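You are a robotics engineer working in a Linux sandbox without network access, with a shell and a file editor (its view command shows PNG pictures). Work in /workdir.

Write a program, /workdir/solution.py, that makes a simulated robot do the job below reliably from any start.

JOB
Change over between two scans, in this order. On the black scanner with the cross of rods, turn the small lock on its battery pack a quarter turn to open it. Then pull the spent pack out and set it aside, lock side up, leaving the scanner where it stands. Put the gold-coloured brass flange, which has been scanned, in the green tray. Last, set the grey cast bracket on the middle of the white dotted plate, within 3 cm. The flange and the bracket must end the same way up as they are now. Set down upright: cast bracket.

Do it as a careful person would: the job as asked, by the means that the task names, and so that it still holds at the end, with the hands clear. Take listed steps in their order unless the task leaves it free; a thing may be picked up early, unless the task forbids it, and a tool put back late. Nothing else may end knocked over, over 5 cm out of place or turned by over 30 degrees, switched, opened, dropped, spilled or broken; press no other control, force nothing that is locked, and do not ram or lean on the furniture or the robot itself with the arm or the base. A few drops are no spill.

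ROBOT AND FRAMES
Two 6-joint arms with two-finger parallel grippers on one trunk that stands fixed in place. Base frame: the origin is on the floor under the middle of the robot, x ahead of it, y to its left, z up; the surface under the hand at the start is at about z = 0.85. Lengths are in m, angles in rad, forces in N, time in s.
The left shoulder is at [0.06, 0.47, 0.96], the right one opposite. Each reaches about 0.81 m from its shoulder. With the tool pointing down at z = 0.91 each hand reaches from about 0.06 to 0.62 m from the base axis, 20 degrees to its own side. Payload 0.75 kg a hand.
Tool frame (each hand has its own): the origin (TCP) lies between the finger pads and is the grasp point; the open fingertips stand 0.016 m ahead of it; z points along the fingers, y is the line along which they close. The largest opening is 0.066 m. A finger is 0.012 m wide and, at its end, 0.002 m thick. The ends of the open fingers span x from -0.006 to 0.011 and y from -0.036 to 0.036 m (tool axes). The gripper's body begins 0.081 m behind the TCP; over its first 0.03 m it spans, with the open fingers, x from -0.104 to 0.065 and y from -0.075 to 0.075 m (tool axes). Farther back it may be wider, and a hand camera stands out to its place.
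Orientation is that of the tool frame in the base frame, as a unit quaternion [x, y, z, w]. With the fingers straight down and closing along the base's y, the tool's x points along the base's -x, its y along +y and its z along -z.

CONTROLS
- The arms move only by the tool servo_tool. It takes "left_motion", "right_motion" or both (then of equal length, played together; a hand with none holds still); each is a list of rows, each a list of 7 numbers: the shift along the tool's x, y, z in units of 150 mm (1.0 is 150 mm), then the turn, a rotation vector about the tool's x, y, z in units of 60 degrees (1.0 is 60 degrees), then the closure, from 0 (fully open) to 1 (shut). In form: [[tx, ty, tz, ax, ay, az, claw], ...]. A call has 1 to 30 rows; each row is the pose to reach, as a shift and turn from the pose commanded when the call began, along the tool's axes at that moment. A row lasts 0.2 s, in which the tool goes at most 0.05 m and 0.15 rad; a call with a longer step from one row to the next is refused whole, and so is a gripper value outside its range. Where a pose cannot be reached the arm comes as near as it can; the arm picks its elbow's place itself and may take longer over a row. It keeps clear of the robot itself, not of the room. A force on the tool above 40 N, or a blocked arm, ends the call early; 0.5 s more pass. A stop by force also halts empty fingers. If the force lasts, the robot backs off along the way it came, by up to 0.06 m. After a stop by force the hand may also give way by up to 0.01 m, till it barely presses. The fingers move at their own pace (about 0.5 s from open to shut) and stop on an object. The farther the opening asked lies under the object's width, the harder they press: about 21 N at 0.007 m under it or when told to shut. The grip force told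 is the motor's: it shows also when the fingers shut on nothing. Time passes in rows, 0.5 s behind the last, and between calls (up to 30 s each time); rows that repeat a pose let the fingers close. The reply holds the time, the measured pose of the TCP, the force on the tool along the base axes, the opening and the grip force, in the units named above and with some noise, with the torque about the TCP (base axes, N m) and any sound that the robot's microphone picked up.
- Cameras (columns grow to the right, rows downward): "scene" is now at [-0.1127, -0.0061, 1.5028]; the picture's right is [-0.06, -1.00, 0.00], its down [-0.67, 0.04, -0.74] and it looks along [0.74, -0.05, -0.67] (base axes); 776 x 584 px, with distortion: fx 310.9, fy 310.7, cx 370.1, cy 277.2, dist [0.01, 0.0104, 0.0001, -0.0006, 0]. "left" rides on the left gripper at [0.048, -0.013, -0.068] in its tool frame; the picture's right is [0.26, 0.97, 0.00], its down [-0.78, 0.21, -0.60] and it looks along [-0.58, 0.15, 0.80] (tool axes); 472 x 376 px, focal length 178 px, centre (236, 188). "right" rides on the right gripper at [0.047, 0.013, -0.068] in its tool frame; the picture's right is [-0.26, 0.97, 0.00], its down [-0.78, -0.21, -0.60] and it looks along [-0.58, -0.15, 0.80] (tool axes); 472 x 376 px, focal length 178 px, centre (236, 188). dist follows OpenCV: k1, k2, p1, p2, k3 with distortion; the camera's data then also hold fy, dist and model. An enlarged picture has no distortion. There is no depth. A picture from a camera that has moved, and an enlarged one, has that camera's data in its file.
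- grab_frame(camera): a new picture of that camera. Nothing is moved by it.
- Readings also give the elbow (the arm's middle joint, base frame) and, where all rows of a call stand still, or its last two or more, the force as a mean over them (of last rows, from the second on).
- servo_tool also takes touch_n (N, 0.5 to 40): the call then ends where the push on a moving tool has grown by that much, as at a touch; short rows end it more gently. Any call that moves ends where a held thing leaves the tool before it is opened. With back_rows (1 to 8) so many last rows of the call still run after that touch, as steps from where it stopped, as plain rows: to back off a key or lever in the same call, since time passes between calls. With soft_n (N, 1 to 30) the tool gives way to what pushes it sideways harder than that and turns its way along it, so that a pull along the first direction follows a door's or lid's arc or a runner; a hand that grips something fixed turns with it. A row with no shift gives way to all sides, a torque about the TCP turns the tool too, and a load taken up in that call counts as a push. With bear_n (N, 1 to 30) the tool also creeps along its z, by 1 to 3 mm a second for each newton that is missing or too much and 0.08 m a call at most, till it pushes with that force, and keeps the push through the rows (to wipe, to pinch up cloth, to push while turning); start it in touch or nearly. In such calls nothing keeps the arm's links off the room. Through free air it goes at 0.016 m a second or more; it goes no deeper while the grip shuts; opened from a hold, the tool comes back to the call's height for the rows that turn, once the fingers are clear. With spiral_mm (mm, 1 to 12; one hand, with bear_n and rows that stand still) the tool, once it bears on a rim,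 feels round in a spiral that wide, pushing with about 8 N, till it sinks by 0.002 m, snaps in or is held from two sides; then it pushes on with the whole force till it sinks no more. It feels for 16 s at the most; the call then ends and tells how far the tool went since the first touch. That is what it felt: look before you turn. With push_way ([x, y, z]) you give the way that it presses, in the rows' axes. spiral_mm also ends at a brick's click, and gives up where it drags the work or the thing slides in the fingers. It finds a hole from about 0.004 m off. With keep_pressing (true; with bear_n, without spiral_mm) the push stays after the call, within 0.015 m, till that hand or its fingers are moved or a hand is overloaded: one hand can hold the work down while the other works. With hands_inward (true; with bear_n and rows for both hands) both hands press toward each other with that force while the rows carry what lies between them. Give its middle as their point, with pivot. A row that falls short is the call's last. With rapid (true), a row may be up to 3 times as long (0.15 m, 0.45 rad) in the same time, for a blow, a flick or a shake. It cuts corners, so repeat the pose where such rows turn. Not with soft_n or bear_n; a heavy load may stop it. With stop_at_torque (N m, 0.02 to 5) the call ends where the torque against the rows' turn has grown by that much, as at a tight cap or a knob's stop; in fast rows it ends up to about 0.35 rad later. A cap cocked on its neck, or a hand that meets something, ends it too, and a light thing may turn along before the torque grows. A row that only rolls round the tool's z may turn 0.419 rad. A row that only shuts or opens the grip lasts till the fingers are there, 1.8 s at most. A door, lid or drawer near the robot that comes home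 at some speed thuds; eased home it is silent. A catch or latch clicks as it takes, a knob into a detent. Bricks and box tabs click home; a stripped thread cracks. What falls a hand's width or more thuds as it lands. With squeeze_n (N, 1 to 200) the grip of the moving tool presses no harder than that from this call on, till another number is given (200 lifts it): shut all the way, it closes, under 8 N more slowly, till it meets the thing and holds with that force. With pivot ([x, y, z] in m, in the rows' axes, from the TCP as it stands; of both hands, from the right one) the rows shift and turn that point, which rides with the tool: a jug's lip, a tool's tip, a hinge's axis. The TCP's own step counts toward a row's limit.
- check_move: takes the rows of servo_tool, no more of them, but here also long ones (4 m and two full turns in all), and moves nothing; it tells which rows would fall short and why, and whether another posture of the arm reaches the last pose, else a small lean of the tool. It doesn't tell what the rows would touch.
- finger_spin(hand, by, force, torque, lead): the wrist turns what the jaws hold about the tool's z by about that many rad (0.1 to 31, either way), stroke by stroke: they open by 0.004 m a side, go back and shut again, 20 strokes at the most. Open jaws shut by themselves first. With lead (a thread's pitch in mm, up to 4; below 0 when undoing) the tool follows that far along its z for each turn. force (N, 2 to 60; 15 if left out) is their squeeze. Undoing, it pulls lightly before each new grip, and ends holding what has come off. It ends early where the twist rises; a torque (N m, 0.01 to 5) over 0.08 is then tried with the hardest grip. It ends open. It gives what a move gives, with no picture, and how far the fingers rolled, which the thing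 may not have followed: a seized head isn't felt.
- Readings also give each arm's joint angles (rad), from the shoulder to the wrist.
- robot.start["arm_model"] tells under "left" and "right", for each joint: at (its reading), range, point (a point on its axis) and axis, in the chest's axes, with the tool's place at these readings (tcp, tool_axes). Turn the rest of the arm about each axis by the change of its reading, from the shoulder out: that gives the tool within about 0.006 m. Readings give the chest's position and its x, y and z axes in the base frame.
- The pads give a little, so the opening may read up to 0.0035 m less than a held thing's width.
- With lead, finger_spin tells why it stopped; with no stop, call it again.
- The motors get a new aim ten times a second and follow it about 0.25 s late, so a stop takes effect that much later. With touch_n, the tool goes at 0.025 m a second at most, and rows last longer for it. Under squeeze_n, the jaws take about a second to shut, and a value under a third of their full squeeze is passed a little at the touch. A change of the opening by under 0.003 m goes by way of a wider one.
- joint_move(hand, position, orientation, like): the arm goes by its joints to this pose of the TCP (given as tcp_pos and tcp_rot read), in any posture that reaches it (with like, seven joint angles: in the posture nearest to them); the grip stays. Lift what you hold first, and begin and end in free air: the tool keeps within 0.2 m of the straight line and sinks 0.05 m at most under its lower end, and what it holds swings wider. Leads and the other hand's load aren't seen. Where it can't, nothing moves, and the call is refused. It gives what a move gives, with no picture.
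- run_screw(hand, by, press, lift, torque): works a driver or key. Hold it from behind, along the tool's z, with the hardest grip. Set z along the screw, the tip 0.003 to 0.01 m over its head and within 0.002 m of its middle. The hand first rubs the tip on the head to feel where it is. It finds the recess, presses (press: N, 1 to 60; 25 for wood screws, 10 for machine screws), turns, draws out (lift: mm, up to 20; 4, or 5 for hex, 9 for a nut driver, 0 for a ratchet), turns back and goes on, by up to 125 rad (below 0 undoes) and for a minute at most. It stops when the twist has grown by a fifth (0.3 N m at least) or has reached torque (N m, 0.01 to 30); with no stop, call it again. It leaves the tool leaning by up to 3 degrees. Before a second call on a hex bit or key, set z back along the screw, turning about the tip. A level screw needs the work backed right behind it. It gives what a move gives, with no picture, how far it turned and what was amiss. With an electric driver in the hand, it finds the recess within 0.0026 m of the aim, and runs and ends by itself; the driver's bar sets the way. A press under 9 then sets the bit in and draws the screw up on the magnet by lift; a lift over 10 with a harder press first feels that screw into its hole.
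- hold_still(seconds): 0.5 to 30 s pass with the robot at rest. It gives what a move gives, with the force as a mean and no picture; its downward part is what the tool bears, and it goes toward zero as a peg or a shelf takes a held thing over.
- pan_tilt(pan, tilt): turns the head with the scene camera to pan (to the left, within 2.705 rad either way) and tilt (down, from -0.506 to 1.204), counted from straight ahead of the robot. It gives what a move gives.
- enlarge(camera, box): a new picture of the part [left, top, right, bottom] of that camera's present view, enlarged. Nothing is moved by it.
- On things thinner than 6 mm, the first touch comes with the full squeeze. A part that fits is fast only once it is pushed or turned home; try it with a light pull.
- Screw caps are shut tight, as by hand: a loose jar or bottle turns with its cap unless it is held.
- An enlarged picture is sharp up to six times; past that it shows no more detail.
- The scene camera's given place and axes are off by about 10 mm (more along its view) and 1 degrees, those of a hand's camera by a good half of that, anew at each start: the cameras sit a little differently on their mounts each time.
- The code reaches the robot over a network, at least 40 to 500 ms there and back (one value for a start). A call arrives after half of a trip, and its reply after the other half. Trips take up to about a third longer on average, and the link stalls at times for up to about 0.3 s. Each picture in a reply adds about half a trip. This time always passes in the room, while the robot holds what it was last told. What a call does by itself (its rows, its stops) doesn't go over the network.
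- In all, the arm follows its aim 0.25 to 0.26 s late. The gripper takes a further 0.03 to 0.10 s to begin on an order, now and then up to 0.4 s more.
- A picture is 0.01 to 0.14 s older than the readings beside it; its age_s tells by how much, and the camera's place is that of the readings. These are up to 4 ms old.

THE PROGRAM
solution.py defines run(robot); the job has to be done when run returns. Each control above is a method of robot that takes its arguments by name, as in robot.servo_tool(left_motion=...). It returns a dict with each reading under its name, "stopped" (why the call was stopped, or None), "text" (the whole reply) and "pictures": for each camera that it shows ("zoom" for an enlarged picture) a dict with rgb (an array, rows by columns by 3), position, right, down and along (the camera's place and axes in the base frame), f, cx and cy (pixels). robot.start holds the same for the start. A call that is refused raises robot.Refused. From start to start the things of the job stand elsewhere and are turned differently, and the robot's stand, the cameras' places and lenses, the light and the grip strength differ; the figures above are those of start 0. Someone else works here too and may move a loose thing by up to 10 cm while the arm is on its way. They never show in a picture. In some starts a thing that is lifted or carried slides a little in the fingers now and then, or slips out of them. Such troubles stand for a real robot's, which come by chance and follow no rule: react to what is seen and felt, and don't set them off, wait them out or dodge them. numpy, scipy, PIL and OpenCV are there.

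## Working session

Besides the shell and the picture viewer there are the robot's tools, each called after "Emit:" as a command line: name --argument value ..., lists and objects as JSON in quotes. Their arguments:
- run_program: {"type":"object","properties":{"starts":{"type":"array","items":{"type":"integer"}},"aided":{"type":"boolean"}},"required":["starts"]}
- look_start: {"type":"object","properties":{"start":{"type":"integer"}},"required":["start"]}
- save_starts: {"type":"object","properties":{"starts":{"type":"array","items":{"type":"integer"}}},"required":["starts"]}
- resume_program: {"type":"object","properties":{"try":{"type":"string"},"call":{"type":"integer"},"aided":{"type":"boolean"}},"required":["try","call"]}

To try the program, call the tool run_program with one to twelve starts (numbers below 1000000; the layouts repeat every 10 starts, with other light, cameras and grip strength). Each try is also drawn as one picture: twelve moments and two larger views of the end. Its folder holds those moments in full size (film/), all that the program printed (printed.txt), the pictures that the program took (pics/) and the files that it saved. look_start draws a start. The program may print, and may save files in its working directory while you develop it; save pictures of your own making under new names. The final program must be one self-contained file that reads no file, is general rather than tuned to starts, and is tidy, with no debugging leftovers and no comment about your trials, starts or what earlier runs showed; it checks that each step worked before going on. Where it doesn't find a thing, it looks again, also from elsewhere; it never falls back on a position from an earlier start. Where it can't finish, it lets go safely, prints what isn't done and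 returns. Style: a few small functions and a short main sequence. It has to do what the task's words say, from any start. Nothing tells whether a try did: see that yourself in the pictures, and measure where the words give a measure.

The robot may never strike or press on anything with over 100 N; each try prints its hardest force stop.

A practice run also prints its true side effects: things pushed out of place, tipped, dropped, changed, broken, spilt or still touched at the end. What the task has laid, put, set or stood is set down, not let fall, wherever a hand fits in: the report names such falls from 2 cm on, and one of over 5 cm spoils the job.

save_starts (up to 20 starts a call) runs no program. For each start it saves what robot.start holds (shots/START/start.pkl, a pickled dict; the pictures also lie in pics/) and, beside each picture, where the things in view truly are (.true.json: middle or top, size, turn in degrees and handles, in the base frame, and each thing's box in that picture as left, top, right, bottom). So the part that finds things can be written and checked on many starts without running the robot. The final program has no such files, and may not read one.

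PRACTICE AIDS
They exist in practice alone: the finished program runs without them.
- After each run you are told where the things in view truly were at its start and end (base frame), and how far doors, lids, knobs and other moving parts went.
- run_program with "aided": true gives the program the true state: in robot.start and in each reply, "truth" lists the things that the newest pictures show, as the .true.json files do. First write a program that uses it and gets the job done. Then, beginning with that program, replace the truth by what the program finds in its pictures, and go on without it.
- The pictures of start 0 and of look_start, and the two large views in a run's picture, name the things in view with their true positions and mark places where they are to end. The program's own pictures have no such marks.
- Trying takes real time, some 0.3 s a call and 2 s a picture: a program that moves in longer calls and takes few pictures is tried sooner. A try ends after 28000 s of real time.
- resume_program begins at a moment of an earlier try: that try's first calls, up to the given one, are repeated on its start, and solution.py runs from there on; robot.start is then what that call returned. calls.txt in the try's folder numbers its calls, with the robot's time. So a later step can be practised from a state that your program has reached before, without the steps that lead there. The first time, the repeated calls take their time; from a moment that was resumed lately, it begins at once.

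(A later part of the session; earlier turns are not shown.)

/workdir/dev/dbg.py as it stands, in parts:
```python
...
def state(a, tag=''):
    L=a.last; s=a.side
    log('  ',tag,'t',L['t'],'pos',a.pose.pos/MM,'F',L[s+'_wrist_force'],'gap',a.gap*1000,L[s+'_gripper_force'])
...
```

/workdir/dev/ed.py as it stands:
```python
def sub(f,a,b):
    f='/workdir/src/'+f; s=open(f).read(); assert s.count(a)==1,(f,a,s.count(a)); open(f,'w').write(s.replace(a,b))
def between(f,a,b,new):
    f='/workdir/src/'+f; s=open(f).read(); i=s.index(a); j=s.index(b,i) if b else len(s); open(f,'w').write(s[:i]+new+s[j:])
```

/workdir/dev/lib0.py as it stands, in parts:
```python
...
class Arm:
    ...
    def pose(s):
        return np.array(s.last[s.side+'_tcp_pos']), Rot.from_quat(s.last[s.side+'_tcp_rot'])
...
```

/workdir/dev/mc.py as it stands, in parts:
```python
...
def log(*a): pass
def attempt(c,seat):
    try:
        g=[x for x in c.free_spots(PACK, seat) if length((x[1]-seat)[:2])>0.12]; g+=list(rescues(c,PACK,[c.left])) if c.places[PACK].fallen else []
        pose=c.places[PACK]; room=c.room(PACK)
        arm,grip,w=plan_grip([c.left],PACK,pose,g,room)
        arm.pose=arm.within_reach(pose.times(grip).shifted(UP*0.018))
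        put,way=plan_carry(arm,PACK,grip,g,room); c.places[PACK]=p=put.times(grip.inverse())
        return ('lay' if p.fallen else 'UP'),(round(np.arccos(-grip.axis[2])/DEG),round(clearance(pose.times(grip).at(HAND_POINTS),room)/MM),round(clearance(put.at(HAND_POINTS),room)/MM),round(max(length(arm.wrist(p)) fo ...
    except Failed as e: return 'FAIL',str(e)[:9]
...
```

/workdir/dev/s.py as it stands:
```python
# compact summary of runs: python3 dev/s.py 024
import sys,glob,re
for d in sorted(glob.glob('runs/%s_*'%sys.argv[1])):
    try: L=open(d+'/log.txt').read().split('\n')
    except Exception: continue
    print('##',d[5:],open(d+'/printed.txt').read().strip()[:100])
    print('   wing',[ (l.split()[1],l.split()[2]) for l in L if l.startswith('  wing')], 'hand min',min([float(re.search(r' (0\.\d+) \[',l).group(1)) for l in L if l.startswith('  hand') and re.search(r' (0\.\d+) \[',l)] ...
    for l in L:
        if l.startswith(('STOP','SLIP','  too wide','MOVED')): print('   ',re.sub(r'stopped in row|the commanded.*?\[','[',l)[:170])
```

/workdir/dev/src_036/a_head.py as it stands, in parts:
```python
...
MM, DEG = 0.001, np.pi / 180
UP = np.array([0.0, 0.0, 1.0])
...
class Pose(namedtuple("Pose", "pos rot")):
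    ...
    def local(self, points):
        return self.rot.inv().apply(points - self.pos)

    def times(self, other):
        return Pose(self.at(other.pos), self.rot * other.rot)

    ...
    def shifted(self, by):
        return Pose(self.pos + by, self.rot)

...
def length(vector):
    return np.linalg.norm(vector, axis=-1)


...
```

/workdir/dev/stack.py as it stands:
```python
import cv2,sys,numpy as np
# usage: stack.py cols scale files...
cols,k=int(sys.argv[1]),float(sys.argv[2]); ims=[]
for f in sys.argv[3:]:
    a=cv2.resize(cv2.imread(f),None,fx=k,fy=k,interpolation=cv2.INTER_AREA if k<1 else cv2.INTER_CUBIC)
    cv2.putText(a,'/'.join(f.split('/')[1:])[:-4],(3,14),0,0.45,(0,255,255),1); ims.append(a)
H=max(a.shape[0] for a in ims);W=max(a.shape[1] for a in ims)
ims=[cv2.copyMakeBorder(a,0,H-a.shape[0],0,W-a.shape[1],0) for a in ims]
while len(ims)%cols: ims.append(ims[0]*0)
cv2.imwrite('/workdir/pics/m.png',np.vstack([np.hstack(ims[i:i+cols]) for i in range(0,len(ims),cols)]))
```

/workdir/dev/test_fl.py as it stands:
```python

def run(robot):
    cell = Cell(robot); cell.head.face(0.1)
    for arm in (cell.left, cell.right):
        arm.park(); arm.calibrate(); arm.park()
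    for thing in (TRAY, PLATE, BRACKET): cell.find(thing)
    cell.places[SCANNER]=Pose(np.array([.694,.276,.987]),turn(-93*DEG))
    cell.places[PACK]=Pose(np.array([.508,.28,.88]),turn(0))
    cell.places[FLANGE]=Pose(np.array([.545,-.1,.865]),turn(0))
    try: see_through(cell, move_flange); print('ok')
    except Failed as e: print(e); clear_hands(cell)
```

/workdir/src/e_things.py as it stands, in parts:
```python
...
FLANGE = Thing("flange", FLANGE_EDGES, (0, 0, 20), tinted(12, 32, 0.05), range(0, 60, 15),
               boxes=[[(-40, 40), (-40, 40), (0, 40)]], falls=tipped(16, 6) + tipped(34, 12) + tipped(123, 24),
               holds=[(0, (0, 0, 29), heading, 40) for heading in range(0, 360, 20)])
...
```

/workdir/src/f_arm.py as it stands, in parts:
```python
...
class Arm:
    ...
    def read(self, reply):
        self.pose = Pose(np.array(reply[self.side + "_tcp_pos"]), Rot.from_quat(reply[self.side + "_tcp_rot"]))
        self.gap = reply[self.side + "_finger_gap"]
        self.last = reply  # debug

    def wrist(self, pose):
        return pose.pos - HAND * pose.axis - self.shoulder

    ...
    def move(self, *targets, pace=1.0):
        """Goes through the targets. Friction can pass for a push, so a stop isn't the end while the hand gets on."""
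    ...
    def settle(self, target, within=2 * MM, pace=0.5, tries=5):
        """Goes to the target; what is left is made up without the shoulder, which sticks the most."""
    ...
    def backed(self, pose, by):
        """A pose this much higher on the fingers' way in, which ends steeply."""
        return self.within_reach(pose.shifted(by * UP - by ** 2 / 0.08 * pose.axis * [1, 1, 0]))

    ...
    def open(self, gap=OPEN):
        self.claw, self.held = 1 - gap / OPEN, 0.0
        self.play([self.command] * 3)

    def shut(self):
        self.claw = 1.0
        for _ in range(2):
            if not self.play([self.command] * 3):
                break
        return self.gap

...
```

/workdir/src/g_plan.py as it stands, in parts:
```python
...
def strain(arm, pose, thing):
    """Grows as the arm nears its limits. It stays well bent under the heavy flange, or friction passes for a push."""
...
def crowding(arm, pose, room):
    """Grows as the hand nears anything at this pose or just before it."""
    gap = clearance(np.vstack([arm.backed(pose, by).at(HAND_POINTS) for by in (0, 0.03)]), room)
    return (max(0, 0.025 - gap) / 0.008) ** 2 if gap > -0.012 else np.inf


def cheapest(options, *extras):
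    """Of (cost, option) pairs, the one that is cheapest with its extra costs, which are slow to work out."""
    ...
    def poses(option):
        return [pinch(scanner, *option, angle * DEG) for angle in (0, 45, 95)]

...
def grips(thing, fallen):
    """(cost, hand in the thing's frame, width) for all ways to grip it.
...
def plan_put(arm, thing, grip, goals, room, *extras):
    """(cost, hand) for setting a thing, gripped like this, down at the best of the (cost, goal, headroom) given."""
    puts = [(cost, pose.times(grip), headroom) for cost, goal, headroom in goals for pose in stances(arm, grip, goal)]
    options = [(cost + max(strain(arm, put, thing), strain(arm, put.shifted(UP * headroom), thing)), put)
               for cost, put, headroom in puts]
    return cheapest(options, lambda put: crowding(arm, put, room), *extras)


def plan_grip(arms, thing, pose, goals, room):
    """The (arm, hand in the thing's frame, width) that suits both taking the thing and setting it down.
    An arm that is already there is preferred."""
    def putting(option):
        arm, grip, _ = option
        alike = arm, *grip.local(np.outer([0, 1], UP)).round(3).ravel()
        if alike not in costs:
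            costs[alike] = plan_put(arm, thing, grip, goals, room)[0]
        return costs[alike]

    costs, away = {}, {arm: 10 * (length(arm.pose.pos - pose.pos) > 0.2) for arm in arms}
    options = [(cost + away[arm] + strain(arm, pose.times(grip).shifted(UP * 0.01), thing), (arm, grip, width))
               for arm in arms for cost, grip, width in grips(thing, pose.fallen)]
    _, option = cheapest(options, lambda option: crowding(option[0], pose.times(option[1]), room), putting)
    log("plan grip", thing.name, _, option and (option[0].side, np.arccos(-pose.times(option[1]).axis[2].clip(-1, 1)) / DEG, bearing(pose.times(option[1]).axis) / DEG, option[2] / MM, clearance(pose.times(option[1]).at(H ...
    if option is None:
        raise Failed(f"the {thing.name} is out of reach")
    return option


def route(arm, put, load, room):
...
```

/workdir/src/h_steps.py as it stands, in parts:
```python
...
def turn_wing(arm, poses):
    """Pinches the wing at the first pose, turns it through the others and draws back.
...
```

```bash
cd /workdir && cp dev/src_036/h_steps.py src/h_steps.py && sed -i 's/; g+=list(rescues(c,PACK,\[c.left\])) if c.places\[PACK\].fallen else \[\]/; g+=list(lying_spots(c,g))/' dev/mc.py && sed -i '/rescues/d' dev/mf.py && cat > /tmp/e.py <<'EOF'
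exec(open('/workdir/dev/ed.py').read())
between('g_plan.py',"def plan_grip(","    log(\"plan grip\"",'''def plan_grip(arms, thing, pose, goals, room):
    """The (arm, hand in the thing's frame, width) that suits both taking the thing and setting it down.
    An arm that is already there is preferred; far out, an arm can hardly lift the flange."""
    def taking(arm, hand):
        away = length(arm.pose.pos - pose.pos) > 0.2
        too_far = max(0, length(arm.wrist(hand)) - 0.5) * (thing is FLANGE)
        return 10 * away + (too_far / 0.008) ** 2 + strain(arm, hand, thing)

    def putting(option):
        arm, grip, _ = option
        alike = arm, *grip.local(np.outer([0, 1], UP)).round(3).ravel()
        if alike not in costs:
            costs[alike] = plan_put(arm, thing, grip, goals, room)[0]
        return costs[alike]

    costs = {}
    options = [(cost + taking(arm, pose.times(grip).shifted(UP * 0.01)), (arm, grip, width))
               for arm in arms for cost, grip, width in grips(thing, pose.fallen)]
    _, option = cheapest(options, lambda option: crowding(option[0], pose.times(option[1]), room), putting)
''')
EOF
python3 /tmp/e.py; timeout 200 python3 dev/mf.py 0 .52 .102 90; cat dev/t2.py; timeout 400 python3 dev/t2.py 0123456789 | cut -c1-200;  dev/mk.sh dev/test_fl.py
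```

```text
-116 TRAY ('l', 50, 518, 59, 7, 22, 39, 13) 1s
-26 FAIL the flange is  0s
64 TRAY ('l', 38, 536, 51, 9, 22, 39, 13) 0s
154 TRAY ('l', 33, 557, 50, 16, 22, 39, 13) 1s
exec(open('dev/off.py').read())
import sys
def log(*a): pass
Q=lambda arm,p:'(%4.0f %3.0f)'%tuple(arm.joints(p)[3:5]/DEG)
for n in map(int,sys.argv[1]):
    c=mkcell(n); seat=c.places[SCANNER].pos
    g=[x for x in c.free_spots(PACK, seat) if length((x[1]-seat)[:2])>0.12]
    def sim(thing,arms,pose,g):
        arm,grip,w=plan_grip(arms,thing,pose,g,c.room(thing)); room=c.room(thing); take=pose.times(grip)
        arm.pose=arm.within_reach(take.shifted(UP*0.018))
        put,way=plan_carry(arm,thing,grip,g,room)
        c.places[thing]=put.times(grip.inverse())
        print(n,thing.name[:4],arm.side[0],'tilt %2.0f'%(np.arccos(-grip.axis[2])/DEG),'take',Q(arm,take),'way min %3.0f'%(min(arm.joints(p)[4] for p in way)/DEG),'put',Q(arm,put),(c.places[thing].pos[:2]/MM).round(),'clear %.0f %.0f'%(clearance(take.at(HAND_POINTS),room)/MM,clearance(put.at(HAND_POINTS),room)/MM),'d %.0f'%(max(length(arm.wrist(p)) for p in way)/MM),flush=True)
    sim(PACK,[c.left],c.places[SCANNER],g)
    for _ in range(2):
        g=[(20 * abs(x) + 60 * abs(y), c.places[TRAY].at([x, y, z]), 0.055) for x, y, z in lattice(UP * 0.004, (0.045, 0.016, 0), 0.016)] + stopovers(c, FLANGE)
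        sim(FLANGE,[c.right,c.left],c.places[FLANGE],g)
        if (abs(c.places[TRAY].local(c.places[FLANGE].pos)) < (0.08, 0.05, 0.025)).all(): break
    sim(BRACKET,[c.right],c.places[BRACKET],[(0, c.places[PLATE].at(PLATE.anchor), 0.025)] + stopovers(c, BRACKET))
0 batt l tilt 39 take (  12  56) way min  60 put (  53  37) [500. 290.] clear 12 27 d 592
0 flan r tilt 51 take (  64  25) way min  28 put (  51  26) [421.  92.] clear 36 12 d 532
0 brac r tilt 27 take (  16  86) way min  50 put (  -0  50) [540. -90.] clear 44 44 d 550
1 batt l tilt 15 take (   1  73) way min  66 put (  -1  41) [480. 370.] clear 35 26 d 557
1 flan r tilt 39 take (   3  27) way min  34 put (   0  30) [356. 108.] clear 42 13 d 539
1 brac r tilt 27 take ( -23  80) way min  50 put (  -0  50) [540. -90.] clear 44 44 d 550
2 batt l tilt 18 take (   0  68) way min  64 put (   0  40) [500. 290.] clear 34 34 d 551
2 flan r tilt 36 take (  16  26) way min  33 put (  -0  31) [388.  53.] clear 42 18 d 520
2 brac r tilt 18 take (  12  39) way min  46 put (  -0  56) [ 540. -190.] clear 47 47 d 528
3 batt l tilt 12 take (  -6  77) way min  68 put (   0  43) [460. 370.] clear 36 25 d 554
3 flan r tilt 48 take (  53  26) way min  25 put (  -0  19) [459.  79.] clear 33 7 d 539
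3 brac r tilt 27 take ( -23  83) way min  51 put (  -0  50) [540. -90.] clear 44 44 d 550
4 batt l tilt 21 take ( -13  72) way min  64 put (  12  42) [480. 170.] clear 30 21 d 566
4 flan r tilt 24 take (   7  45) way min  48 put (   0  38) [366. -58.] clear 47 28 d 505
4 brac r tilt 18 take ( -13  73) way min  62 put (  -0  56) [ 540. -190.] clear 40 47 d 538
5 batt l tilt 33 take (  25  66) way min  47 put ( -30  29) [500. 170.] clear 29 25 d 571
5 flan r tilt 24 take (   7  45) way min  51 put (  -0  43) [371.  -9.] clear 47 28 d 505
5 brac r tilt 18 take (  22  55) way min  54 put (  -0  56) [ 540. -190.] clear 47 47 d 528
6 batt l tilt 30 take (   8  56) way min  52 put (  -0  29) [580. 270.] clear 30 35 d 557
6 flan r tilt 42 take (  17  25) way min  24 put ( -37  29) [440.  10.] clear 30 40 d 500
6 flan l tilt 42 take (  42  29) way min  31 put (   0  24) [586. 102.] clear 40 19 d 523
6 brac r tilt 30 take (  24  87) way min  47 put (  -0  46) [ 590. -140.] clear 43 43 d 551
7 batt l tilt 48 take (  32  49) way min  44 put (  46  27) [640. 130.] clear 23 25 d 582
7 flan r tilt 36 take (  33  28) way min  33 put (  -0  30) [516. -58.] clear 43 20 d 516
7 brac r tilt 18 take (  21  44) way min  48 put (   0  50) [ 540. -290.] clear 47 47 d 487
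8 batt l tilt 12 take (  -7  77) way min  70 put (   0  45) [460. 290.] clear 36 24 d 550
8 flan r tilt 42 take (  48  34) way min  32 put (   0  27) [544. -23.] clear 40 15 d 539
8 brac r tilt 18 take ( -11  35) way min  43 put (  -0  56) [ 540. -190.] clear 47 47 d 528
9 batt l tilt 21 take (   3  67) way min  66 put (  22  45) [500. 330.] clear 33 22 d 560
9 flan r tilt 45 take ( -41  26) way min  25 put (  36  32) [391. 102.] clear 19 7 d 542
9 brac r tilt 27 take ( -30  41) way min  45 put (  -0  50) [540. -90.] clear 44 44 d 550
```

Emit:
resume_program --try "036_start120" --call 126

```text
start 120: the program ran to its end; ended at 376 s after 68 calls; force stops 0; side effects: none; picture: runs/043_start120/film.png
truly, at the start (base frame, m): scanner battery lock middle [0.692, 0.276, 0.992], turned to 0.0 degrees (shut 0.0, open 90.0); laser scanner middle [0.652, 0.279, 0.939], turned -94.0 degrees; brass flange middle [0.54, -0.09, 0.886], turned 0.0 degrees; pass tray top [0.395, 0.114, 0.854], turned 167.0 degrees; cast bracket middle [0.376, -0.219, 0.882], turned 174.0 degrees; calibration plate middle [0.54, -0.09, 0.858], turned 0.0 degrees; parts tray middle [0.395, 0.114, 0.872], turned 167.0 degrees; scan button middle [0.622, -0.6, 0.904], slid to -0.0 (shut 0.0, open 0.003); battery pack middle [0.703, 0.275, 0.971], turned -94.0 degrees; clear button middle [0.622, -0.645, 0.904], slid to -0.0 (shut 0.0, open 0.003)
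truly, at the end (base frame, m): scanner battery lock middle [0.508, 0.298, 0.885], turned to 90.0 degrees (shut 0.0, open 90.0); laser scanner middle [0.655, 0.282, 0.939], turned -101.0 degrees; brass flange middle [0.438, 0.15, 0.874], turned 162.0 degrees; pass tray top [0.37, 0.139, 0.854], turned 172.0 degrees; cast bracket middle [0.376, -0.219, 0.882], turned 174.0 degrees; calibration plate middle [0.54, -0.09, 0.858], turned 0.0 degrees; parts tray middle [0.37, 0.139, 0.872], turned 172.0 degrees
truly, parts that move: scanner battery lock turns from 0 (shut) to 90 (open) degrees: 0 at the start, 0 to 90 on the way, 90 at the end; scan button slides from 0 (shut) to 3 (open) mm: -0 at the start, -0 to -0 on the way, -0 at the end; clear button slides from 0 (shut) to 3 (open) mm: -0 at the start, -0 to -0 on the way, -0 at the end; print button slides from 0 (shut) to 3 (open) mm: -0 at the start, -0 to -0 on the way, -0 at the end; mode dial turns from -55 (shut) to 55 (open) degrees: -55 at the start, -55 to -55 on the way, -55 at the end; light button slides from 0 (shut) to 3 (open) mm: -0 at the start, -0 to -0 on the way, -0 at the end
ok
```

```bash
cd /workdir && grep -v -e '-> d' -e settle runs/043_start120/log.txt | cut -c1-170 | sed -n 15,50p
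```

```text
plan grip flange 19.18 ['left', 44.7, 11.54, 9.5, 15.3, 499.37]
  head flange 0.29 [526.9 117.5 894.4] -73.1 tilt 120.87
  hand flange 0.75 [522.5 103.6 888.2] -65.87 lean [-46.7  19.7   0. ] off [ -5.3 -15.7  -4.9]
plan grip flange 15.32 ['left', 42.41, 12.51, 9.5, 11.93, 514.63]
  hand flange 0.63 [520.7 106.  886.9] -65.59 lean [-46.8  19.4   0. ] off [-1.7  2.5 -1.3]
   gripped t 337.7 pos [491.8 100.3 909.8] F [4.4, -6.2, 7.9] gap 8.8 33.8
   lifted t 339.7 pos [488.3 103.9 910.7] F [-1.0, 3.0, -6.7] gap 8.8 33.5
carry flange 3.67 [410.1 136.8 884. ] rise 70.0 clear 21.02
  carried [0.9 2.4 7.8]
  head tray 0.49 [372.4 141.3 857.2] 171.78 tilt 1.38
  head tray 0.47 [372.2 142.1 854.7] 171.94 tilt 0.33
  head tray 0.36 [342.6 174.5 864.4] 81.75 tilt 1.52
  lowered [  0.1  -0.1 -19.8] [-1.2, -2.5, 3.4]
  lowered [  2.6  -1.8 -21.5] [-0.9, -1.3, 11.0]
   opened t 366.5 pos [385.1 138.6 908.9] F [1.8, -3.5, 5.0] gap 66.0 0.0
  hand flange 0.39 [436.4 129.7 866.5] 116.05 lean [  4.6 -42.6   0. ] off [ 26.3  -7.1 -17.5]
  head flange 0.25 [405.3 136.8 889.1] 107.37 tilt 49.62
  head flange 0.78 [436.  151.9 864.6] 42.35 tilt 0.6
  head tray 0.59 [373.6 141.8 855.3] 171.81 tilt 0.59
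```

```bash
cd /workdir && for d in runs/036_start127 runs/035_start107 runs/031_start87; do echo "## $d"; sed -n '/opening the lock/,/setting the pack/p' $d/log.txt | grep -v -e '-> d' -e 'head' | cut -c1-175; done
```

```text
## runs/036_start127
===== opening the lock 11.8 21.8
plan pinch 6.74 [46.0, -11.02, 1] [22.67, 30.25, 31.95]
  hand scanner 0.63 [711.5 224.5 988.4] 92.32 lean [ 0.4  0.1 -0. ] off [8.  1.6 1.5]
plan pinch 7.39 [48.0, -10.61, 1] [20.94, 27.56, 31.48]
  settle [ 0.6 -0.7 -0.9] [ 0.1 -0.1 -0. ]
  hand scanner 0.64 [711.5 228.1 988.8] 92.38 lean [-0.1  0.2  0. ] off [0.1 3.3 0.7]
  wing 0.63 0.58
  settle [-0.5 -0.5 -2. ] [0.3 0.9 0.2]
  settle [2.2 2.1 6.9] [-0.7 -1.5 -0.2]
   down t 73.7 pos [ 703.1  229.5 1012.3] F [7.9, -5.0, 7.3] gap 19.5 0.0
   shut t 75.7 pos [ 702.4  229.3 1009.8] F [-1.6, -0.9, 4.4] gap 5.3 33.0
STOP stopped in row 15 (left hand): the held thing left the tool; the commanded pose is now the [-8.8, 3.0, -3.0] 0.0 [ 699.3  224.9 1014.4] 0.72
   turned t 91.8 pos [ 702.6  230.6 1014.9] F [2.1, -0.9, 3.9] gap 0.0 25.8
  hand scanner 0.66 [713.5 227.5 988.7] 94.02 lean [ 0.2  0.3 -0. ] off [ 2.  -0.6 -0.2]
  wing 0.65 1.53
plan pinch 7.61 [48.0, -10.61, 1] [20.76, 28.87, 29.58]
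  hand scanner 0.64 [712.  223.  988.3] 93.74 lean [ 0.4  0.1 -0. ] off [-1.9 -0.8  1. ]
plan pinch 7.5 [48.0, -10.71, 1] [20.85, 28.16, 30.57]
  settle [ 2.2 -0.9 -0.3] [-0.  -0.3 -0. ]
  hand scanner 0.63 [712.  225.9 988.9] 93.7 lean [-0.   0.2  0. ] off [-0.   2.7  0.8]
  wing 0.6 3.45
  settle [-0.   0.8  0.7] [0.2 0.7 0.3]
  settle [-0.3 -1.2  4.9] [-0.4 -0.6 -0.2]
   down t 138.3 pos [ 701.1  224.2 1010.7] F [3.5, -3.5, 8.0] gap 18.9 0.1
   shut t 139.9 pos [ 700.6  223.7 1009.5] F [-18.9, 6.3, -0.2] gap 4.4 32.8
STOP stopped in row 14 (left hand): the held thing left the tool; the commanded pose is now the [15.4, -7.3, 5.4] 0.0 [ 700.9  222.5 1015.2] 0.69
   turned t 155.0 pos [ 701.1  223.6 1005. ] F [16.3, -9.1, 10.6] gap 0.0 25.3
  hand scanner 0.62 [714.  227.5 988.2] 94.01 lean [ 0.3  0.3 -0. ] off [ 2.1  1.6 -0.7]
  wing 0.6 41.31
plan pinch 7.62 [48.0, -10.58, 1] [20.76, 28.87, 29.57]
  hand scanner 0.65 [712.1 223.  988.3] 93.73 lean [ 0.4  0.1 -0. ] off [-2.2 -1.1  0.9]
plan pinch 7.51 [48.0, -10.71, 1] [20.85, 28.15, 30.58]
  settle [ 1.3 -0.9  3.1] [-0.  -0.3 -0. ]
  hand scanner 0.65 [712.8 225.7 989. ] 93.74 lean [-0.1  0.3  0. ] off [0.7 2.5 0.8]
  wing 0.65 41.18
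  settle [ 0.4 -1.   0.4] [0.3 0.4 0.1]
  settle [-0.   1.6  3.3] [ 0.  -0.2  0.3]
   down t 205.0 pos [ 703.1  227.2 1010.9] F [-26.2, 11.4, -1.0] gap 17.2 0.0
   shut t 206.6 pos [ 702.8  225.8 1010.2] F [-17.0, 7.4, 1.4] gap 5.5 33.2
   turned t 212.6 pos [ 705.1  229.2 1011.6] F [8.6, -1.9, 15.6] gap 3.8 32.8
  hand scanner 0.66 [713.3 224.3 988.6] 96.26 lean [ 0.3  0.2 -0. ] off [ 0.6 -1.3 -0.4]
  wing 0.67 89.32
===== setting the pack aside 218.6 28.4
## runs/035_start107
===== opening the lock 11.4 17.6
plan pinch 4.31 [38.0, -11.81, 1] [29.92, 37.42, 38.0]
  hand scanner 0.65 [710.2 221.8 988.8] 92.0 lean [ 1.   0.1 -0. ] off [44.9 -6.7  2.4]
plan pinch 7.34 [46.0, -10.78, 1] [22.79, 29.31, 33.32]
  settle [ 0.3 -0.1  2.5] [ 0.  -0.2 -0.2]
  hand scanner 0.59 [711.7 227.7 988.9] 92.32 lean [ 0.1  0.3 -0. ] off [1.5 5.2 0.6]
  wing 0.62 1.45
  settle [-0.6 -0.4 -0.1] [0.6 1.  0.6]
  settle [ 2.4 -0.9  4.7] [-0.8 -1.8 -0.6]
   down t 64.2 pos [ 703.7  226.3 1010.6] F [18.3, -8.7, 9.9] gap 18.7 0.0
   shut t 65.6 pos [ 701.9  225.1 1009. ] F [-12.7, 3.7, 0.0] gap 5.8 32.5
   turned t 74.5 pos [ 704.2  232.9 1015.5] F [18.4, -8.6, 15.1] gap 2.7 33.2
  hand scanner 0.69 [712.3 226.9 988.9] 91.06 lean [ 0.8  0.4 -0. ] off [ 0.7 -0.8 -0.1]
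  wing 0.64 89.6
===== setting the pack aside 80.0 23.5
## runs/031_start87
===== opening the lock 11.4 22.8
plan pinch 6.68 [46.0, -12.55, 1] [22.61, 30.8, 31.22]
  hand scanner 0.76 [711.2 224.4 988.7] 92.44 lean [ 0.7  0.1 -0. ] off [15.3 18.4  1.7]
plan pinch 7.36 [48.0, -10.58, 1] [20.93, 27.6, 31.42]
  settle [-0.5  0.7 -1.3] [-0.1  0.   0.1]
  hand scanner 0.64 [711.2 228.5 989.4] 92.47 lean [ 0.2  0.3 -0. ] off [0.1 3.5 0.8]
  wing 0.61 1.6
  settle [-0.7  0.  -0.4] [-0.6 -0.  -0.2]
  settle [1.5 0.3 4.4] [-0.2 -0.3  0.1]
   down t 67.5 pos [ 702.1  228.4 1010.4] F [-21.7, 10.6, -1.7] gap 18.9 0.1
   shut t 68.8 pos [ 701.6  227.5 1008.9] F [-29.6, 11.3, 0.1] gap 5.7 31.1
   turned t 77.7 pos [ 703.1  229.5 1014.5] F [11.9, -6.3, 15.3] gap 3.0 30.9
  hand scanner 0.67 [712.1 223.5 989.5] 96.22 lean [ 0.5  0.2 -0. ] off [ 0.9 -5.1  0.1]
  wing 0.72 89.47
===== setting the pack aside 83.5 28.8
```

```bash
cd /workdir && cat > /tmp/e.py <<'EOF'
exec(open('/workdir/dev/ed.py').read())
between('h_steps.py',"def turn_wing(","    if 0.001 < arm.shut()",'''def turn_wing(arm, poses):
    """Pinches the wing at the first pose, turns it through the others and draws back. Slanted fingers get deep
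    enough only once they are nearly shut. A light push keeps the scanner from turning along."""
    slant = abs(poses[0].rot.apply([0, 1, 0])[2])
    arm.move(arm.backed(poses[0], 0.028))
    arm.open(0.014 + 0.007 * slant)
    arm.settle(poses[0].shifted(-0.013 * poses[0].axis), within=1.5 * MM)
    arm.settle(poses[0], within=3 * MM, pace=0.2, tries=1)
    state(arm, "down")
    if slant > 0.4:
        arm.open(0.01)
        arm.settle(poses[0], pace=0.2, tries=0)
        state(arm, "deeper")
''')
EOF
python3 /tmp/e.py; dev/mk.sh
```

```text
(no output)
```

Emit:
run_program --starts '[147,157,167,177,140,150,146,143,149,148]'

```text
start 147: the program ran to its end; ended at 350 s after 150 calls; force stops 0; side effects: none; picture: runs/044_start147/film.png
truly, at the start (base frame, m): scanner battery lock middle [0.712, 0.226, 0.992], turned to 0.0 degrees (shut 0.0, open 90.0); laser scanner middle [0.752, 0.229, 0.939], turned 95.0 degrees; brass flange middle [0.54, -0.29, 0.886], turned 0.0 degrees; pass tray top [0.525, -0.045, 0.854], turned -34.0 degrees; cast bracket middle [0.339, -0.253, 0.882], turned 84.0 degrees; calibration plate middle [0.54, -0.29, 0.858], turned 0.0 degrees; upright monitor middle [0.54, 0.461, 1.185], turned 0.0 degrees; parts tray middle [0.525, -0.045, 0.872], turned -34.0 degrees
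truly, at the end (base frame, m): scanner battery lock middle [0.621, 0.119, 0.885], turned to 87.0 degrees (shut 0.0, open 90.0); laser scanner middle [0.75, 0.224, 0.939], turned 100.0 degrees; brass flange middle [0.511, -0.039, 0.874], turned 42.0 degrees; pass tray top [0.525, -0.045, 0.854], turned -34.0 degrees; cast bracket middle [0.545, -0.284, 0.898], turned 19.0 degrees; calibration plate middle [0.54, -0.29, 0.858], turned 0.0 degrees; upright monitor middle [0.54, 0.461, 1.185], turned 0.0 degrees
truly, parts that move: scanner battery lock turns from 0 (shut) to 90 (open) degrees: 0 at the start, 0 to 87 on the way, 87 at the end
The change-over is done.

start 157: the simulator could not run this start; take another

start 167: the program ran to its end; ended at 336 s after 163 calls; force stops 0; side effects: none; picture: runs/044_start167/film.png
truly, at the start (base frame, m): scanner battery lock middle [0.712, 0.226, 0.992], turned to 0.0 degrees (shut 0.0, open 90.0); laser scanner middle [0.752, 0.229, 0.939], turned 95.0 degrees; brass flange middle [0.54, -0.29, 0.886], turned 0.0 degrees; pass tray top [0.525, -0.045, 0.854], turned -34.0 degrees; cast bracket middle [0.339, -0.253, 0.882], turned 84.0 degrees; calibration plate middle [0.54, -0.29, 0.858], turned 0.0 degrees; upright monitor middle [0.54, 0.461, 1.185], turned 0.0 degrees; parts tray middle [0.525, -0.045, 0.872], turned -34.0 degrees
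truly, at the end (base frame, m): scanner battery lock middle [0.606, 0.165, 0.885], turned to 90.0 degrees (shut 0.0, open 90.0); laser scanner middle [0.752, 0.226, 0.939], turned 97.0 degrees; brass flange middle [0.504, -0.046, 0.874], turned 28.0 degrees; cast bracket middle [0.543, -0.288, 0.898], turned 19.0 degrees; calibration plate middle [0.54, -0.29, 0.858], turned 0.0 degrees; upright monitor middle [0.54, 0.461, 1.185], turned 0.0 degrees
truly, parts that move: scanner battery lock turns from 0 (shut) to 90 (open) degrees: 0 at the start, 0 to 90 on the way, 90 at the end
The change-over is done.

start 177: the program ran to its end; ended at 306 s after 158 calls; force stops 0; side effects: none; picture: runs/044_start177/film.png
truly, at the start (base frame, m): scanner battery lock middle [0.712, 0.226, 0.992], turned to 0.0 degrees (shut 0.0, open 90.0); laser scanner middle [0.752, 0.229, 0.939], turned 95.0 degrees; brass flange middle [0.54, -0.29, 0.886], turned 0.0 degrees; pass tray top [0.525, -0.045, 0.854], turned -34.0 degrees; cast bracket middle [0.339, -0.253, 0.882], turned 84.0 degrees; calibration plate middle [0.54, -0.29, 0.858], turned 0.0 degrees; upright monitor middle [0.54, 0.461, 1.185], turned 0.0 degrees; parts tray middle [0.525, -0.045, 0.872], turned -34.0 degrees
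truly, at the end (base frame, m): scanner battery lock middle [0.609, 0.262, 0.885], turned to 89.7 degrees (shut 0.0, open 90.0); laser scanner middle [0.751, 0.226, 0.939], turned 98.0 degrees; brass flange middle [0.52, -0.048, 0.874], turned 40.0 degrees; pass tray top [0.526, -0.045, 0.854], turned -34.0 degrees; cast bracket middle [0.546, -0.285, 0.898], turned 18.0 degrees; calibration plate middle [0.54, -0.29, 0.858], turned 0.0 degrees; upright monitor middle [0.54, 0.461, 1.185], turned 0.0 degrees
truly, parts that move: scanner battery lock turns from 0 (shut) to 90 (open) degrees: 0 at the start, 0 to 89.7 on the way, 89.7 at the end
The change-over is done.

start 140: the program ran to its end; ended at 289 s after 146 calls; force stops 0; side effects: flange spare tipped; brass flange was let fall 4 cm into its place; picture: runs/044_start140/film.png
truly, at the start (base frame, m): scanner battery lock middle [0.692, 0.276, 0.992], turned to 0.0 degrees (shut 0.0, open 90.0); laser scanner middle [0.652, 0.279, 0.939], turned -94.0 degrees; brass flange middle [0.54, -0.09, 0.886], turned 0.0 degrees; pass tray top [0.395, 0.114, 0.854], turned 167.0 degrees; cast bracket middle [0.376, -0.219, 0.882], turned 174.0 degrees; calibration plate middle [0.54, -0.09, 0.858], turned 0.0 degrees; parts tray middle [0.395, 0.114, 0.872], turned 167.0 degrees
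truly, at the end (base frame, m): scanner battery lock middle [0.509, 0.297, 0.885], turned to 90.0 degrees (shut 0.0, open 90.0); laser scanner middle [0.653, 0.28, 0.939], turned -93.0 degrees; brass flange middle [0.484, -0.055, 0.888], turned -3.0 degrees; pass tray top [0.395, 0.115, 0.854], turned 168.0 degrees; cast bracket middle [0.376, -0.219, 0.882], turned 174.0 degrees; calibration plate middle [0.541, -0.093, 0.858], turned 2.0 degrees; parts tray middle [0.395, 0.115, 0.872], turned 168.0 degrees
truly, parts that move: scanner battery lock turns from 0 (shut) to 90 (open) degrees: 0 at the start, 0 to 90 on the way, 90 at the end; mode dial turns from -55 (shut) to 55 (open) degrees: -55 at the start, -55 to -55 on the way, -55 at the end; scan button slides from 0 (shut) to 3 (open) mm: -0 at the start, -0 to -0 on the way, -0 at the end; clear button slides from 0 (shut) to 3 (open) mm: -0 at the start, -0 to -0 on the way, -0 at the end; print button slides from 0 (shut) to 3 (open) mm: -0 at the start, -0 to -0 on the way, -0 at the end; light button slides from 0 (shut) to 3 (open) mm: -0 at the start, -0 to -0 on the way, -0 at the end
Stopped: the flange is not to be seen on the bench. Not done: putting the flange in the tray, setting the bracket on the plate.

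start 150: the simulator could not run this start; take another

start 146: the program ran to its end; ended at 355 s after 206 calls; force stops 0; side effects: none; picture: runs/044_start146/film.png
truly, at the start (base frame, m): scanner battery lock middle [0.669, 0.354, 0.992], turned to 0.0 degrees (shut 0.0, open 90.0); laser scanner middle [0.709, 0.354, 0.939], turned 90.0 degrees; brass flange middle [0.59, -0.14, 0.886], turned 0.0 degrees; pass tray top [0.622, 0.075, 0.854], turned 143.0 degrees; cast bracket middle [0.448, -0.246, 0.882], turned 148.0 degrees; calibration plate middle [0.59, -0.14, 0.858], turned 0.0 degrees; upright monitor middle [0.59, 0.611, 1.185], turned 0.0 degrees
truly, at the end (base frame, m): scanner battery lock middle [0.564, 0.302, 0.885], turned to 90.0 degrees (shut 0.0, open 90.0); laser scanner middle [0.708, 0.354, 0.939], turned 90.0 degrees; brass flange middle [0.59, 0.1, 0.874], turned 9.0 degrees; pass tray top [0.622, 0.075, 0.854], turned 143.0 degrees; cast bracket middle [0.593, -0.126, 0.898], turned 39.0 degrees; calibration plate middle [0.59, -0.14, 0.858], turned 0.0 degrees
truly, parts that move: scanner battery lock turns from 0 (shut) to 90 (open) degrees: 0 at the start, 0 to 90 on the way, 90 at the end; clear button slides from 0 (shut) to 3 (open) mm: -0 at the start, -0 to -0 on the way, -0 at the end; scan button slides from 0 (shut) to 3 (open) mm: -0 at the start, -0 to -0 on the way, -0 at the end; cell top drawer slides from 0 (shut) to 400 (open) mm: 0 at the start, 0 to 0 on the way, 0 at the end
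The change-over is done.

start 143: the program ran to its end; ended at 349 s after 165 calls; force stops 0; side effects: none; picture: runs/044_start143/film.png
truly, at the start (base frame, m): scanner battery lock middle [0.586, 0.345, 0.992], turned to 0.0 degrees (shut 0.0, open 90.0); laser scanner middle [0.616, 0.32, 0.939], turned 49.0 degrees; brass flange middle [0.54, -0.09, 0.886], turned 0.0 degrees; pass tray top [0.503, 0.097, 0.854], turned -177.0 degrees; cast bracket middle [0.374, -0.142, 0.882], turned -66.0 degrees; calibration plate middle [0.54, -0.09, 0.858], turned 0.0 degrees; upright monitor middle [0.54, 0.661, 1.185], turned 0.0 degrees; parts tray middle [0.503, 0.097, 0.872], turned -177.0 degrees
truly, at the end (base frame, m): scanner battery lock middle [0.464, 0.351, 0.885], turned to 88.9 degrees (shut 0.0, open 90.0); laser scanner middle [0.616, 0.325, 0.939], turned 55.0 degrees; brass flange middle [0.468, 0.077, 0.874], turned -6.0 degrees; cast bracket middle [0.548, -0.089, 0.898], turned 38.0 degrees; calibration plate middle [0.54, -0.09, 0.858], turned 0.0 degrees; battery pack middle [0.454, 0.355, 0.865], turned 72.0 degrees
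truly, parts that move: scanner battery lock turns from 0 (shut) to 90 (open) degrees: 0 at the start, 0 to 88.9 on the way, 88.9 at the end; scan button slides from 0 (shut) to 3 (open) mm: -0 at the start, -0 to -0 on the way, -0 at the end; clear button slides from 0 (shut) to 3 (open) mm: -0 at the start, -0 to -0 on the way, -0 at the end; print button slides from 0 (shut) to 3 (open) mm: -0 at the start, -0 to -0 on the way, -0 at the end; mode dial turns from -55 (shut) to 55 (open) degrees: -55 at the start, -55 to -55 on the way, -55 at the end; light button slides from 0 (shut) to 3 (open) mm: -0 at the start, -0 to -0 on the way, -0 at the end; cell top drawer slides from 0 (shut) to 400 (open) mm: 0 at the start, 0 to 0 on the way, 0 at the end
The change-over is done.

start 149: the program ran to its end; ended at 355 s after 185 calls; force stops 0; side effects: none; picture: runs/044_start149/film.png
truly, at the start (base frame, m): scanner battery lock middle [0.622, 0.292, 0.992], turned to 0.0 degrees (shut 0.0, open 90.0); laser scanner middle [0.661, 0.284, 0.939], turned 79.0 degrees; brass flange middle [0.54, -0.09, 0.886], turned 0.0 degrees; pass tray top [0.414, 0.144, 0.854], turned 41.0 degrees; cast bracket middle [0.425, -0.195, 0.882], turned -2.0 degrees; calibration plate middle [0.54, -0.09, 0.858], turned 0.0 degrees; upright monitor middle [0.54, 0.661, 1.185], turned 0.0 degrees; parts tray middle [0.414, 0.144, 0.872], turned 41.0 degrees
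truly, at the end (base frame, m): scanner battery lock middle [0.504, 0.323, 0.885], turned to 90.0 degrees (shut 0.0, open 90.0); laser scanner middle [0.659, 0.285, 0.939], turned 78.0 degrees; brass flange middle [0.396, 0.107, 0.874], turned 72.0 degrees; pass tray top [0.414, 0.144, 0.854], turned 40.0 degrees; cast bracket middle [0.547, -0.089, 0.898], turned 40.0 degrees; calibration plate middle [0.54, -0.09, 0.858], turned 0.0 degrees; parts tray middle [0.414, 0.144, 0.872], turned 40.0 degrees; battery pack middle [0.493, 0.32, 0.865], turned 109.0 degrees
truly, parts that move: scanner battery lock turns from 0 (shut) to 90 (open) degrees: 0 at the start, 0 to 90 on the way, 90 at the end; print button slides from 0 (shut) to 3 (open) mm: -0 at the start, -0 to -0 on the way, -0 at the end; mode dial turns from -55 (shut) to 55 (open) degrees: -55 at the start, -55 to -55 on the way, -55 at the end; light button slides from 0 (shut) to 3 (open) mm: -0 at the start, -0 to -0 on the way, -0 at the end; scan button slides from 0 (shut) to 3 (open) mm: -0 at the start, -0 to -0 on the way, -0 at the end; clear button slides from 0 (shut) to 3 (open) mm: -0 at the start, -0 to -0 on the way, -0 at the end; cell top drawer slides from 0 (shut) to 400 (open) mm: 0 at the start, 0 to 0 on the way, 0 at the end
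The change-over is done.

start 148: the program ran to its end; ended at 287 s after 171 calls; force stops 0; side effects: none; picture: runs/044_start148/film.png
truly, at the start (base frame, m): scanner battery lock middle [0.576, 0.33, 0.992], turned to 0.0 degrees (shut 0.0, open 90.0); laser scanner middle [0.603, 0.3, 0.939], turned 43.0 degrees; brass flange middle [0.54, -0.19, 0.886], turned 0.0 degrees; pass tray top [0.564, 0.017, 0.854], turned -116.0 degrees; cast bracket middle [0.33, -0.32, 0.882], turned 12.0 degrees; calibration plate middle [0.54, -0.19, 0.858], turned 0.0 degrees; upright monitor middle [0.54, 0.561, 1.185], turned 0.0 degrees; parts tray middle [0.564, 0.017, 0.872], turned -116.0 degrees
truly, at the end (base frame, m): scanner battery lock middle [0.463, 0.352, 0.885], turned to 90.0 degrees (shut 0.0, open 90.0); laser scanner middle [0.605, 0.303, 0.939], turned 46.0 degrees; brass flange middle [0.549, -0.023, 0.874], turned -17.0 degrees; pass tray top [0.564, 0.017, 0.854], turned -116.0 degrees; cast bracket middle [0.54, -0.181, 0.898], turned 36.0 degrees; calibration plate middle [0.54, -0.19, 0.858], turned 0.0 degrees; battery pack middle [0.453, 0.355, 0.865], turned 75.0 degrees
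truly, parts that move: scanner battery lock turns from 0 (shut) to 90 (open) degrees: 0 at the start, 0 to 90 on the way, 90 at the end; scan button slides from 0 (shut) to 3 (open) mm: -0 at the start, -0 to -0 on the way, -0 at the end; clear button slides from 0 (shut) to 3 (open) mm: -0 at the start, -0 to -0 on the way, -0 at the end; cell top drawer slides from 0 (shut) to 400 (open) mm: 0 at the start, 0 to 0 on the way, 0 at the end
The change-over is done.
```

```bash
cd /workdir && python3 dev/s.py 044; sed -n '/putting the flange/,$p' runs/044_start140/log.txt | grep -v -e '-> d' | cut -c1-175 | head -40; python3 dev/stack.py 3 0.6 $(ls runs/044_start140/*.jpg | tail -6)
```

```text
## 044_start140 Stopped: the flange is not to be seen on the bench. Not done: putting the flange in the tray, settin
   wing [('0.54', '0.46'), ('0.65', '90.12')] hand min 0.6 takes ['batt', 'flan']
    STOP [ 20 (right hand): the held thing left the tool; [4.3, 5.1, 1.1] 0.0 [470.2  13.6 973.4] 1.27
    SLIPPED or held up the right hand has lost its hold
## 044_start143 The change-over is done.
   wing [('0.53', '0.42'), ('0.61', '89.26')] hand min 0.66 takes ['batt', 'flan', 'brac']
## 044_start146 The change-over is done.
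   wing [('0.52', '-0.3'), ('0.6', '90.51')] hand min 0.53 takes ['batt', 'flan', 'flan', 'flan', 'flan', 'brac']
## 044_start147 The change-over is done.
   wing [('0.61', '0.58'), ('0.71', '87.25')] hand min 0.59 takes ['batt', 'flan', 'brac']
## 044_start148 The change-over is done.
   wing [('0.48', '0.98'), ('0.6', '90.65')] hand min 0.64 takes ['batt', 'flan', 'brac', 'brac']
## 044_start149 The change-over is done.
   wing [('0.56', '0.18'), ('0.7', '90.27')] hand min 0.51 takes ['batt', 'flan', 'flan', 'brac']
    STOP [ 4 (right hand): the held thing left the tool; [7.6, 6.5, 2.7] 0.0 [534.9 -94.2 964.7] 1.21
    SLIPPED or held up the right hand has lost its hold
## 044_start167 The change-over is done.
   wing [('0.63', '0.08'), ('0.66', '90.51')] hand min 0.58 takes ['batt', 'flan', 'brac']
## 044_start177 The change-over is done.
   wing [('0.6', '1.22'), ('0.73', '89.68')] hand min 0.47 takes ['batt', 'flan', 'brac']
===== putting the flange in the tray 230.3 32.2
  head tray 0.62 [397.8 115.4 850.2] 167.72 tilt 1.09
  head flange 0.74 [538.7 -88.8 866.6] 0.14 tilt 1.01
plan grip flange 22.65 ['right', 54.0, 0.14, 40.0, 35.39, 495.16]
  head flange 0.25 [540.3 -89.  865.6] -0.42 tilt 0.31
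  hand flange 0.62 [ 545.3 -102.4  863.2] -2.21 lean [ 0.4 -1.   0. ] off [  6.6 -13.5  -3.4]
plan grip flange 12.66 ['right', 54.0, -2.21, 40.0, 33.07, 496.03]
  settle [-0.6 -0.7 -0.9] [-0.4 -0.1  0.2]
  hand flange 0.6 [546.7 -99.8 864.2] -1.8 lean [-0.1 -1.   0. ] off [0.5 2.2 0.2]
  settle [ 0.   0.3 -0.3] [ 0.1  0.3 -0.4]
  settle [0.8 1.1 2.5] [ 0.2 -0.  -0.1]
   gripped t 248.7 pos [542.8 -99.  902.5] F [-2.4, -0.4, 5.3] gap 39.8 27.2
   lifted t 250.7 pos [ 540.6 -100.6  902.7] F [0.9, 1.1, -13.1] gap 39.8 26.8
carry flange 8.93 [423.8  93.5 854. ] rise 60.0 clear 9.29
  settle [-0.7 -1.8 -4.3] [-0.7  0.5 -0.2]
STOP stopped in row 20 (right hand): the held thing left the tool; the commanded pose is now th [4.3, 5.1, 1.1] 0.0 [470.2  13.6 973.4] 1.27
SLIPPED or held up the right hand has lost its hold
  head tray 0.62 [397.4 116.5 850.2] 167.8 tilt 1.07
  head flange 0.19 [549.7 -98.7 861.7] -2.38 tilt 4.23
  head flange 0.27 [495.6 -63.7 856.9] 35.83 tilt 0.96
  head flange 0.27 [553.2 -95.4 879.7] 87.86 tilt 123.58
  head flange 0.25 [536.2 -81.1 883.3] 77.03 tilt 123.14
  head flange 0.27 [505.5 -64.7 890.1] 47.84 tilt 125.94
  head flange 0.35 [517.  -69.2 885.4] 166.39 tilt 119.87
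  head flange 0.29 [503.2 -71.1 892.5] 178.3 tilt 121.66
  head flange 0.3 [503.1 -71.2 892.1] 115.15 tilt 120.77
  head flange 0.32 [515.3 -70.1 883.4] -122.85 tilt 121.87
  head flange 0.34 [502.8 -70.1 889.8] 157.11 tilt 125.58
  head flange 0.29 [519.2 -64.7 879.1] 50.59 tilt 120.78
Traceback (most recent call last):
  File "solution.py", line 1146, in run
    see_through(cell, step)
    ~~~~~~~~~~~^^^^^^^^^^^^
  File "solution.py", line 1132, in see_through
    return step(cell)
  File "solution.py", line 1097, in move_flange
    bring(cell, FLANGE, [cell.right, cell.left], goals, in_tray, TRAY)
    ~~~~~^^^^^^^^^^^^^^^^^^^^^^^^^^^^^^^^^^^^^^^^^^^^^^^^^^^^^^^^^^^^^
  File "solution.py", line 1049, in bring
    arm, grip = take(cell, thing, arms, goals)
```

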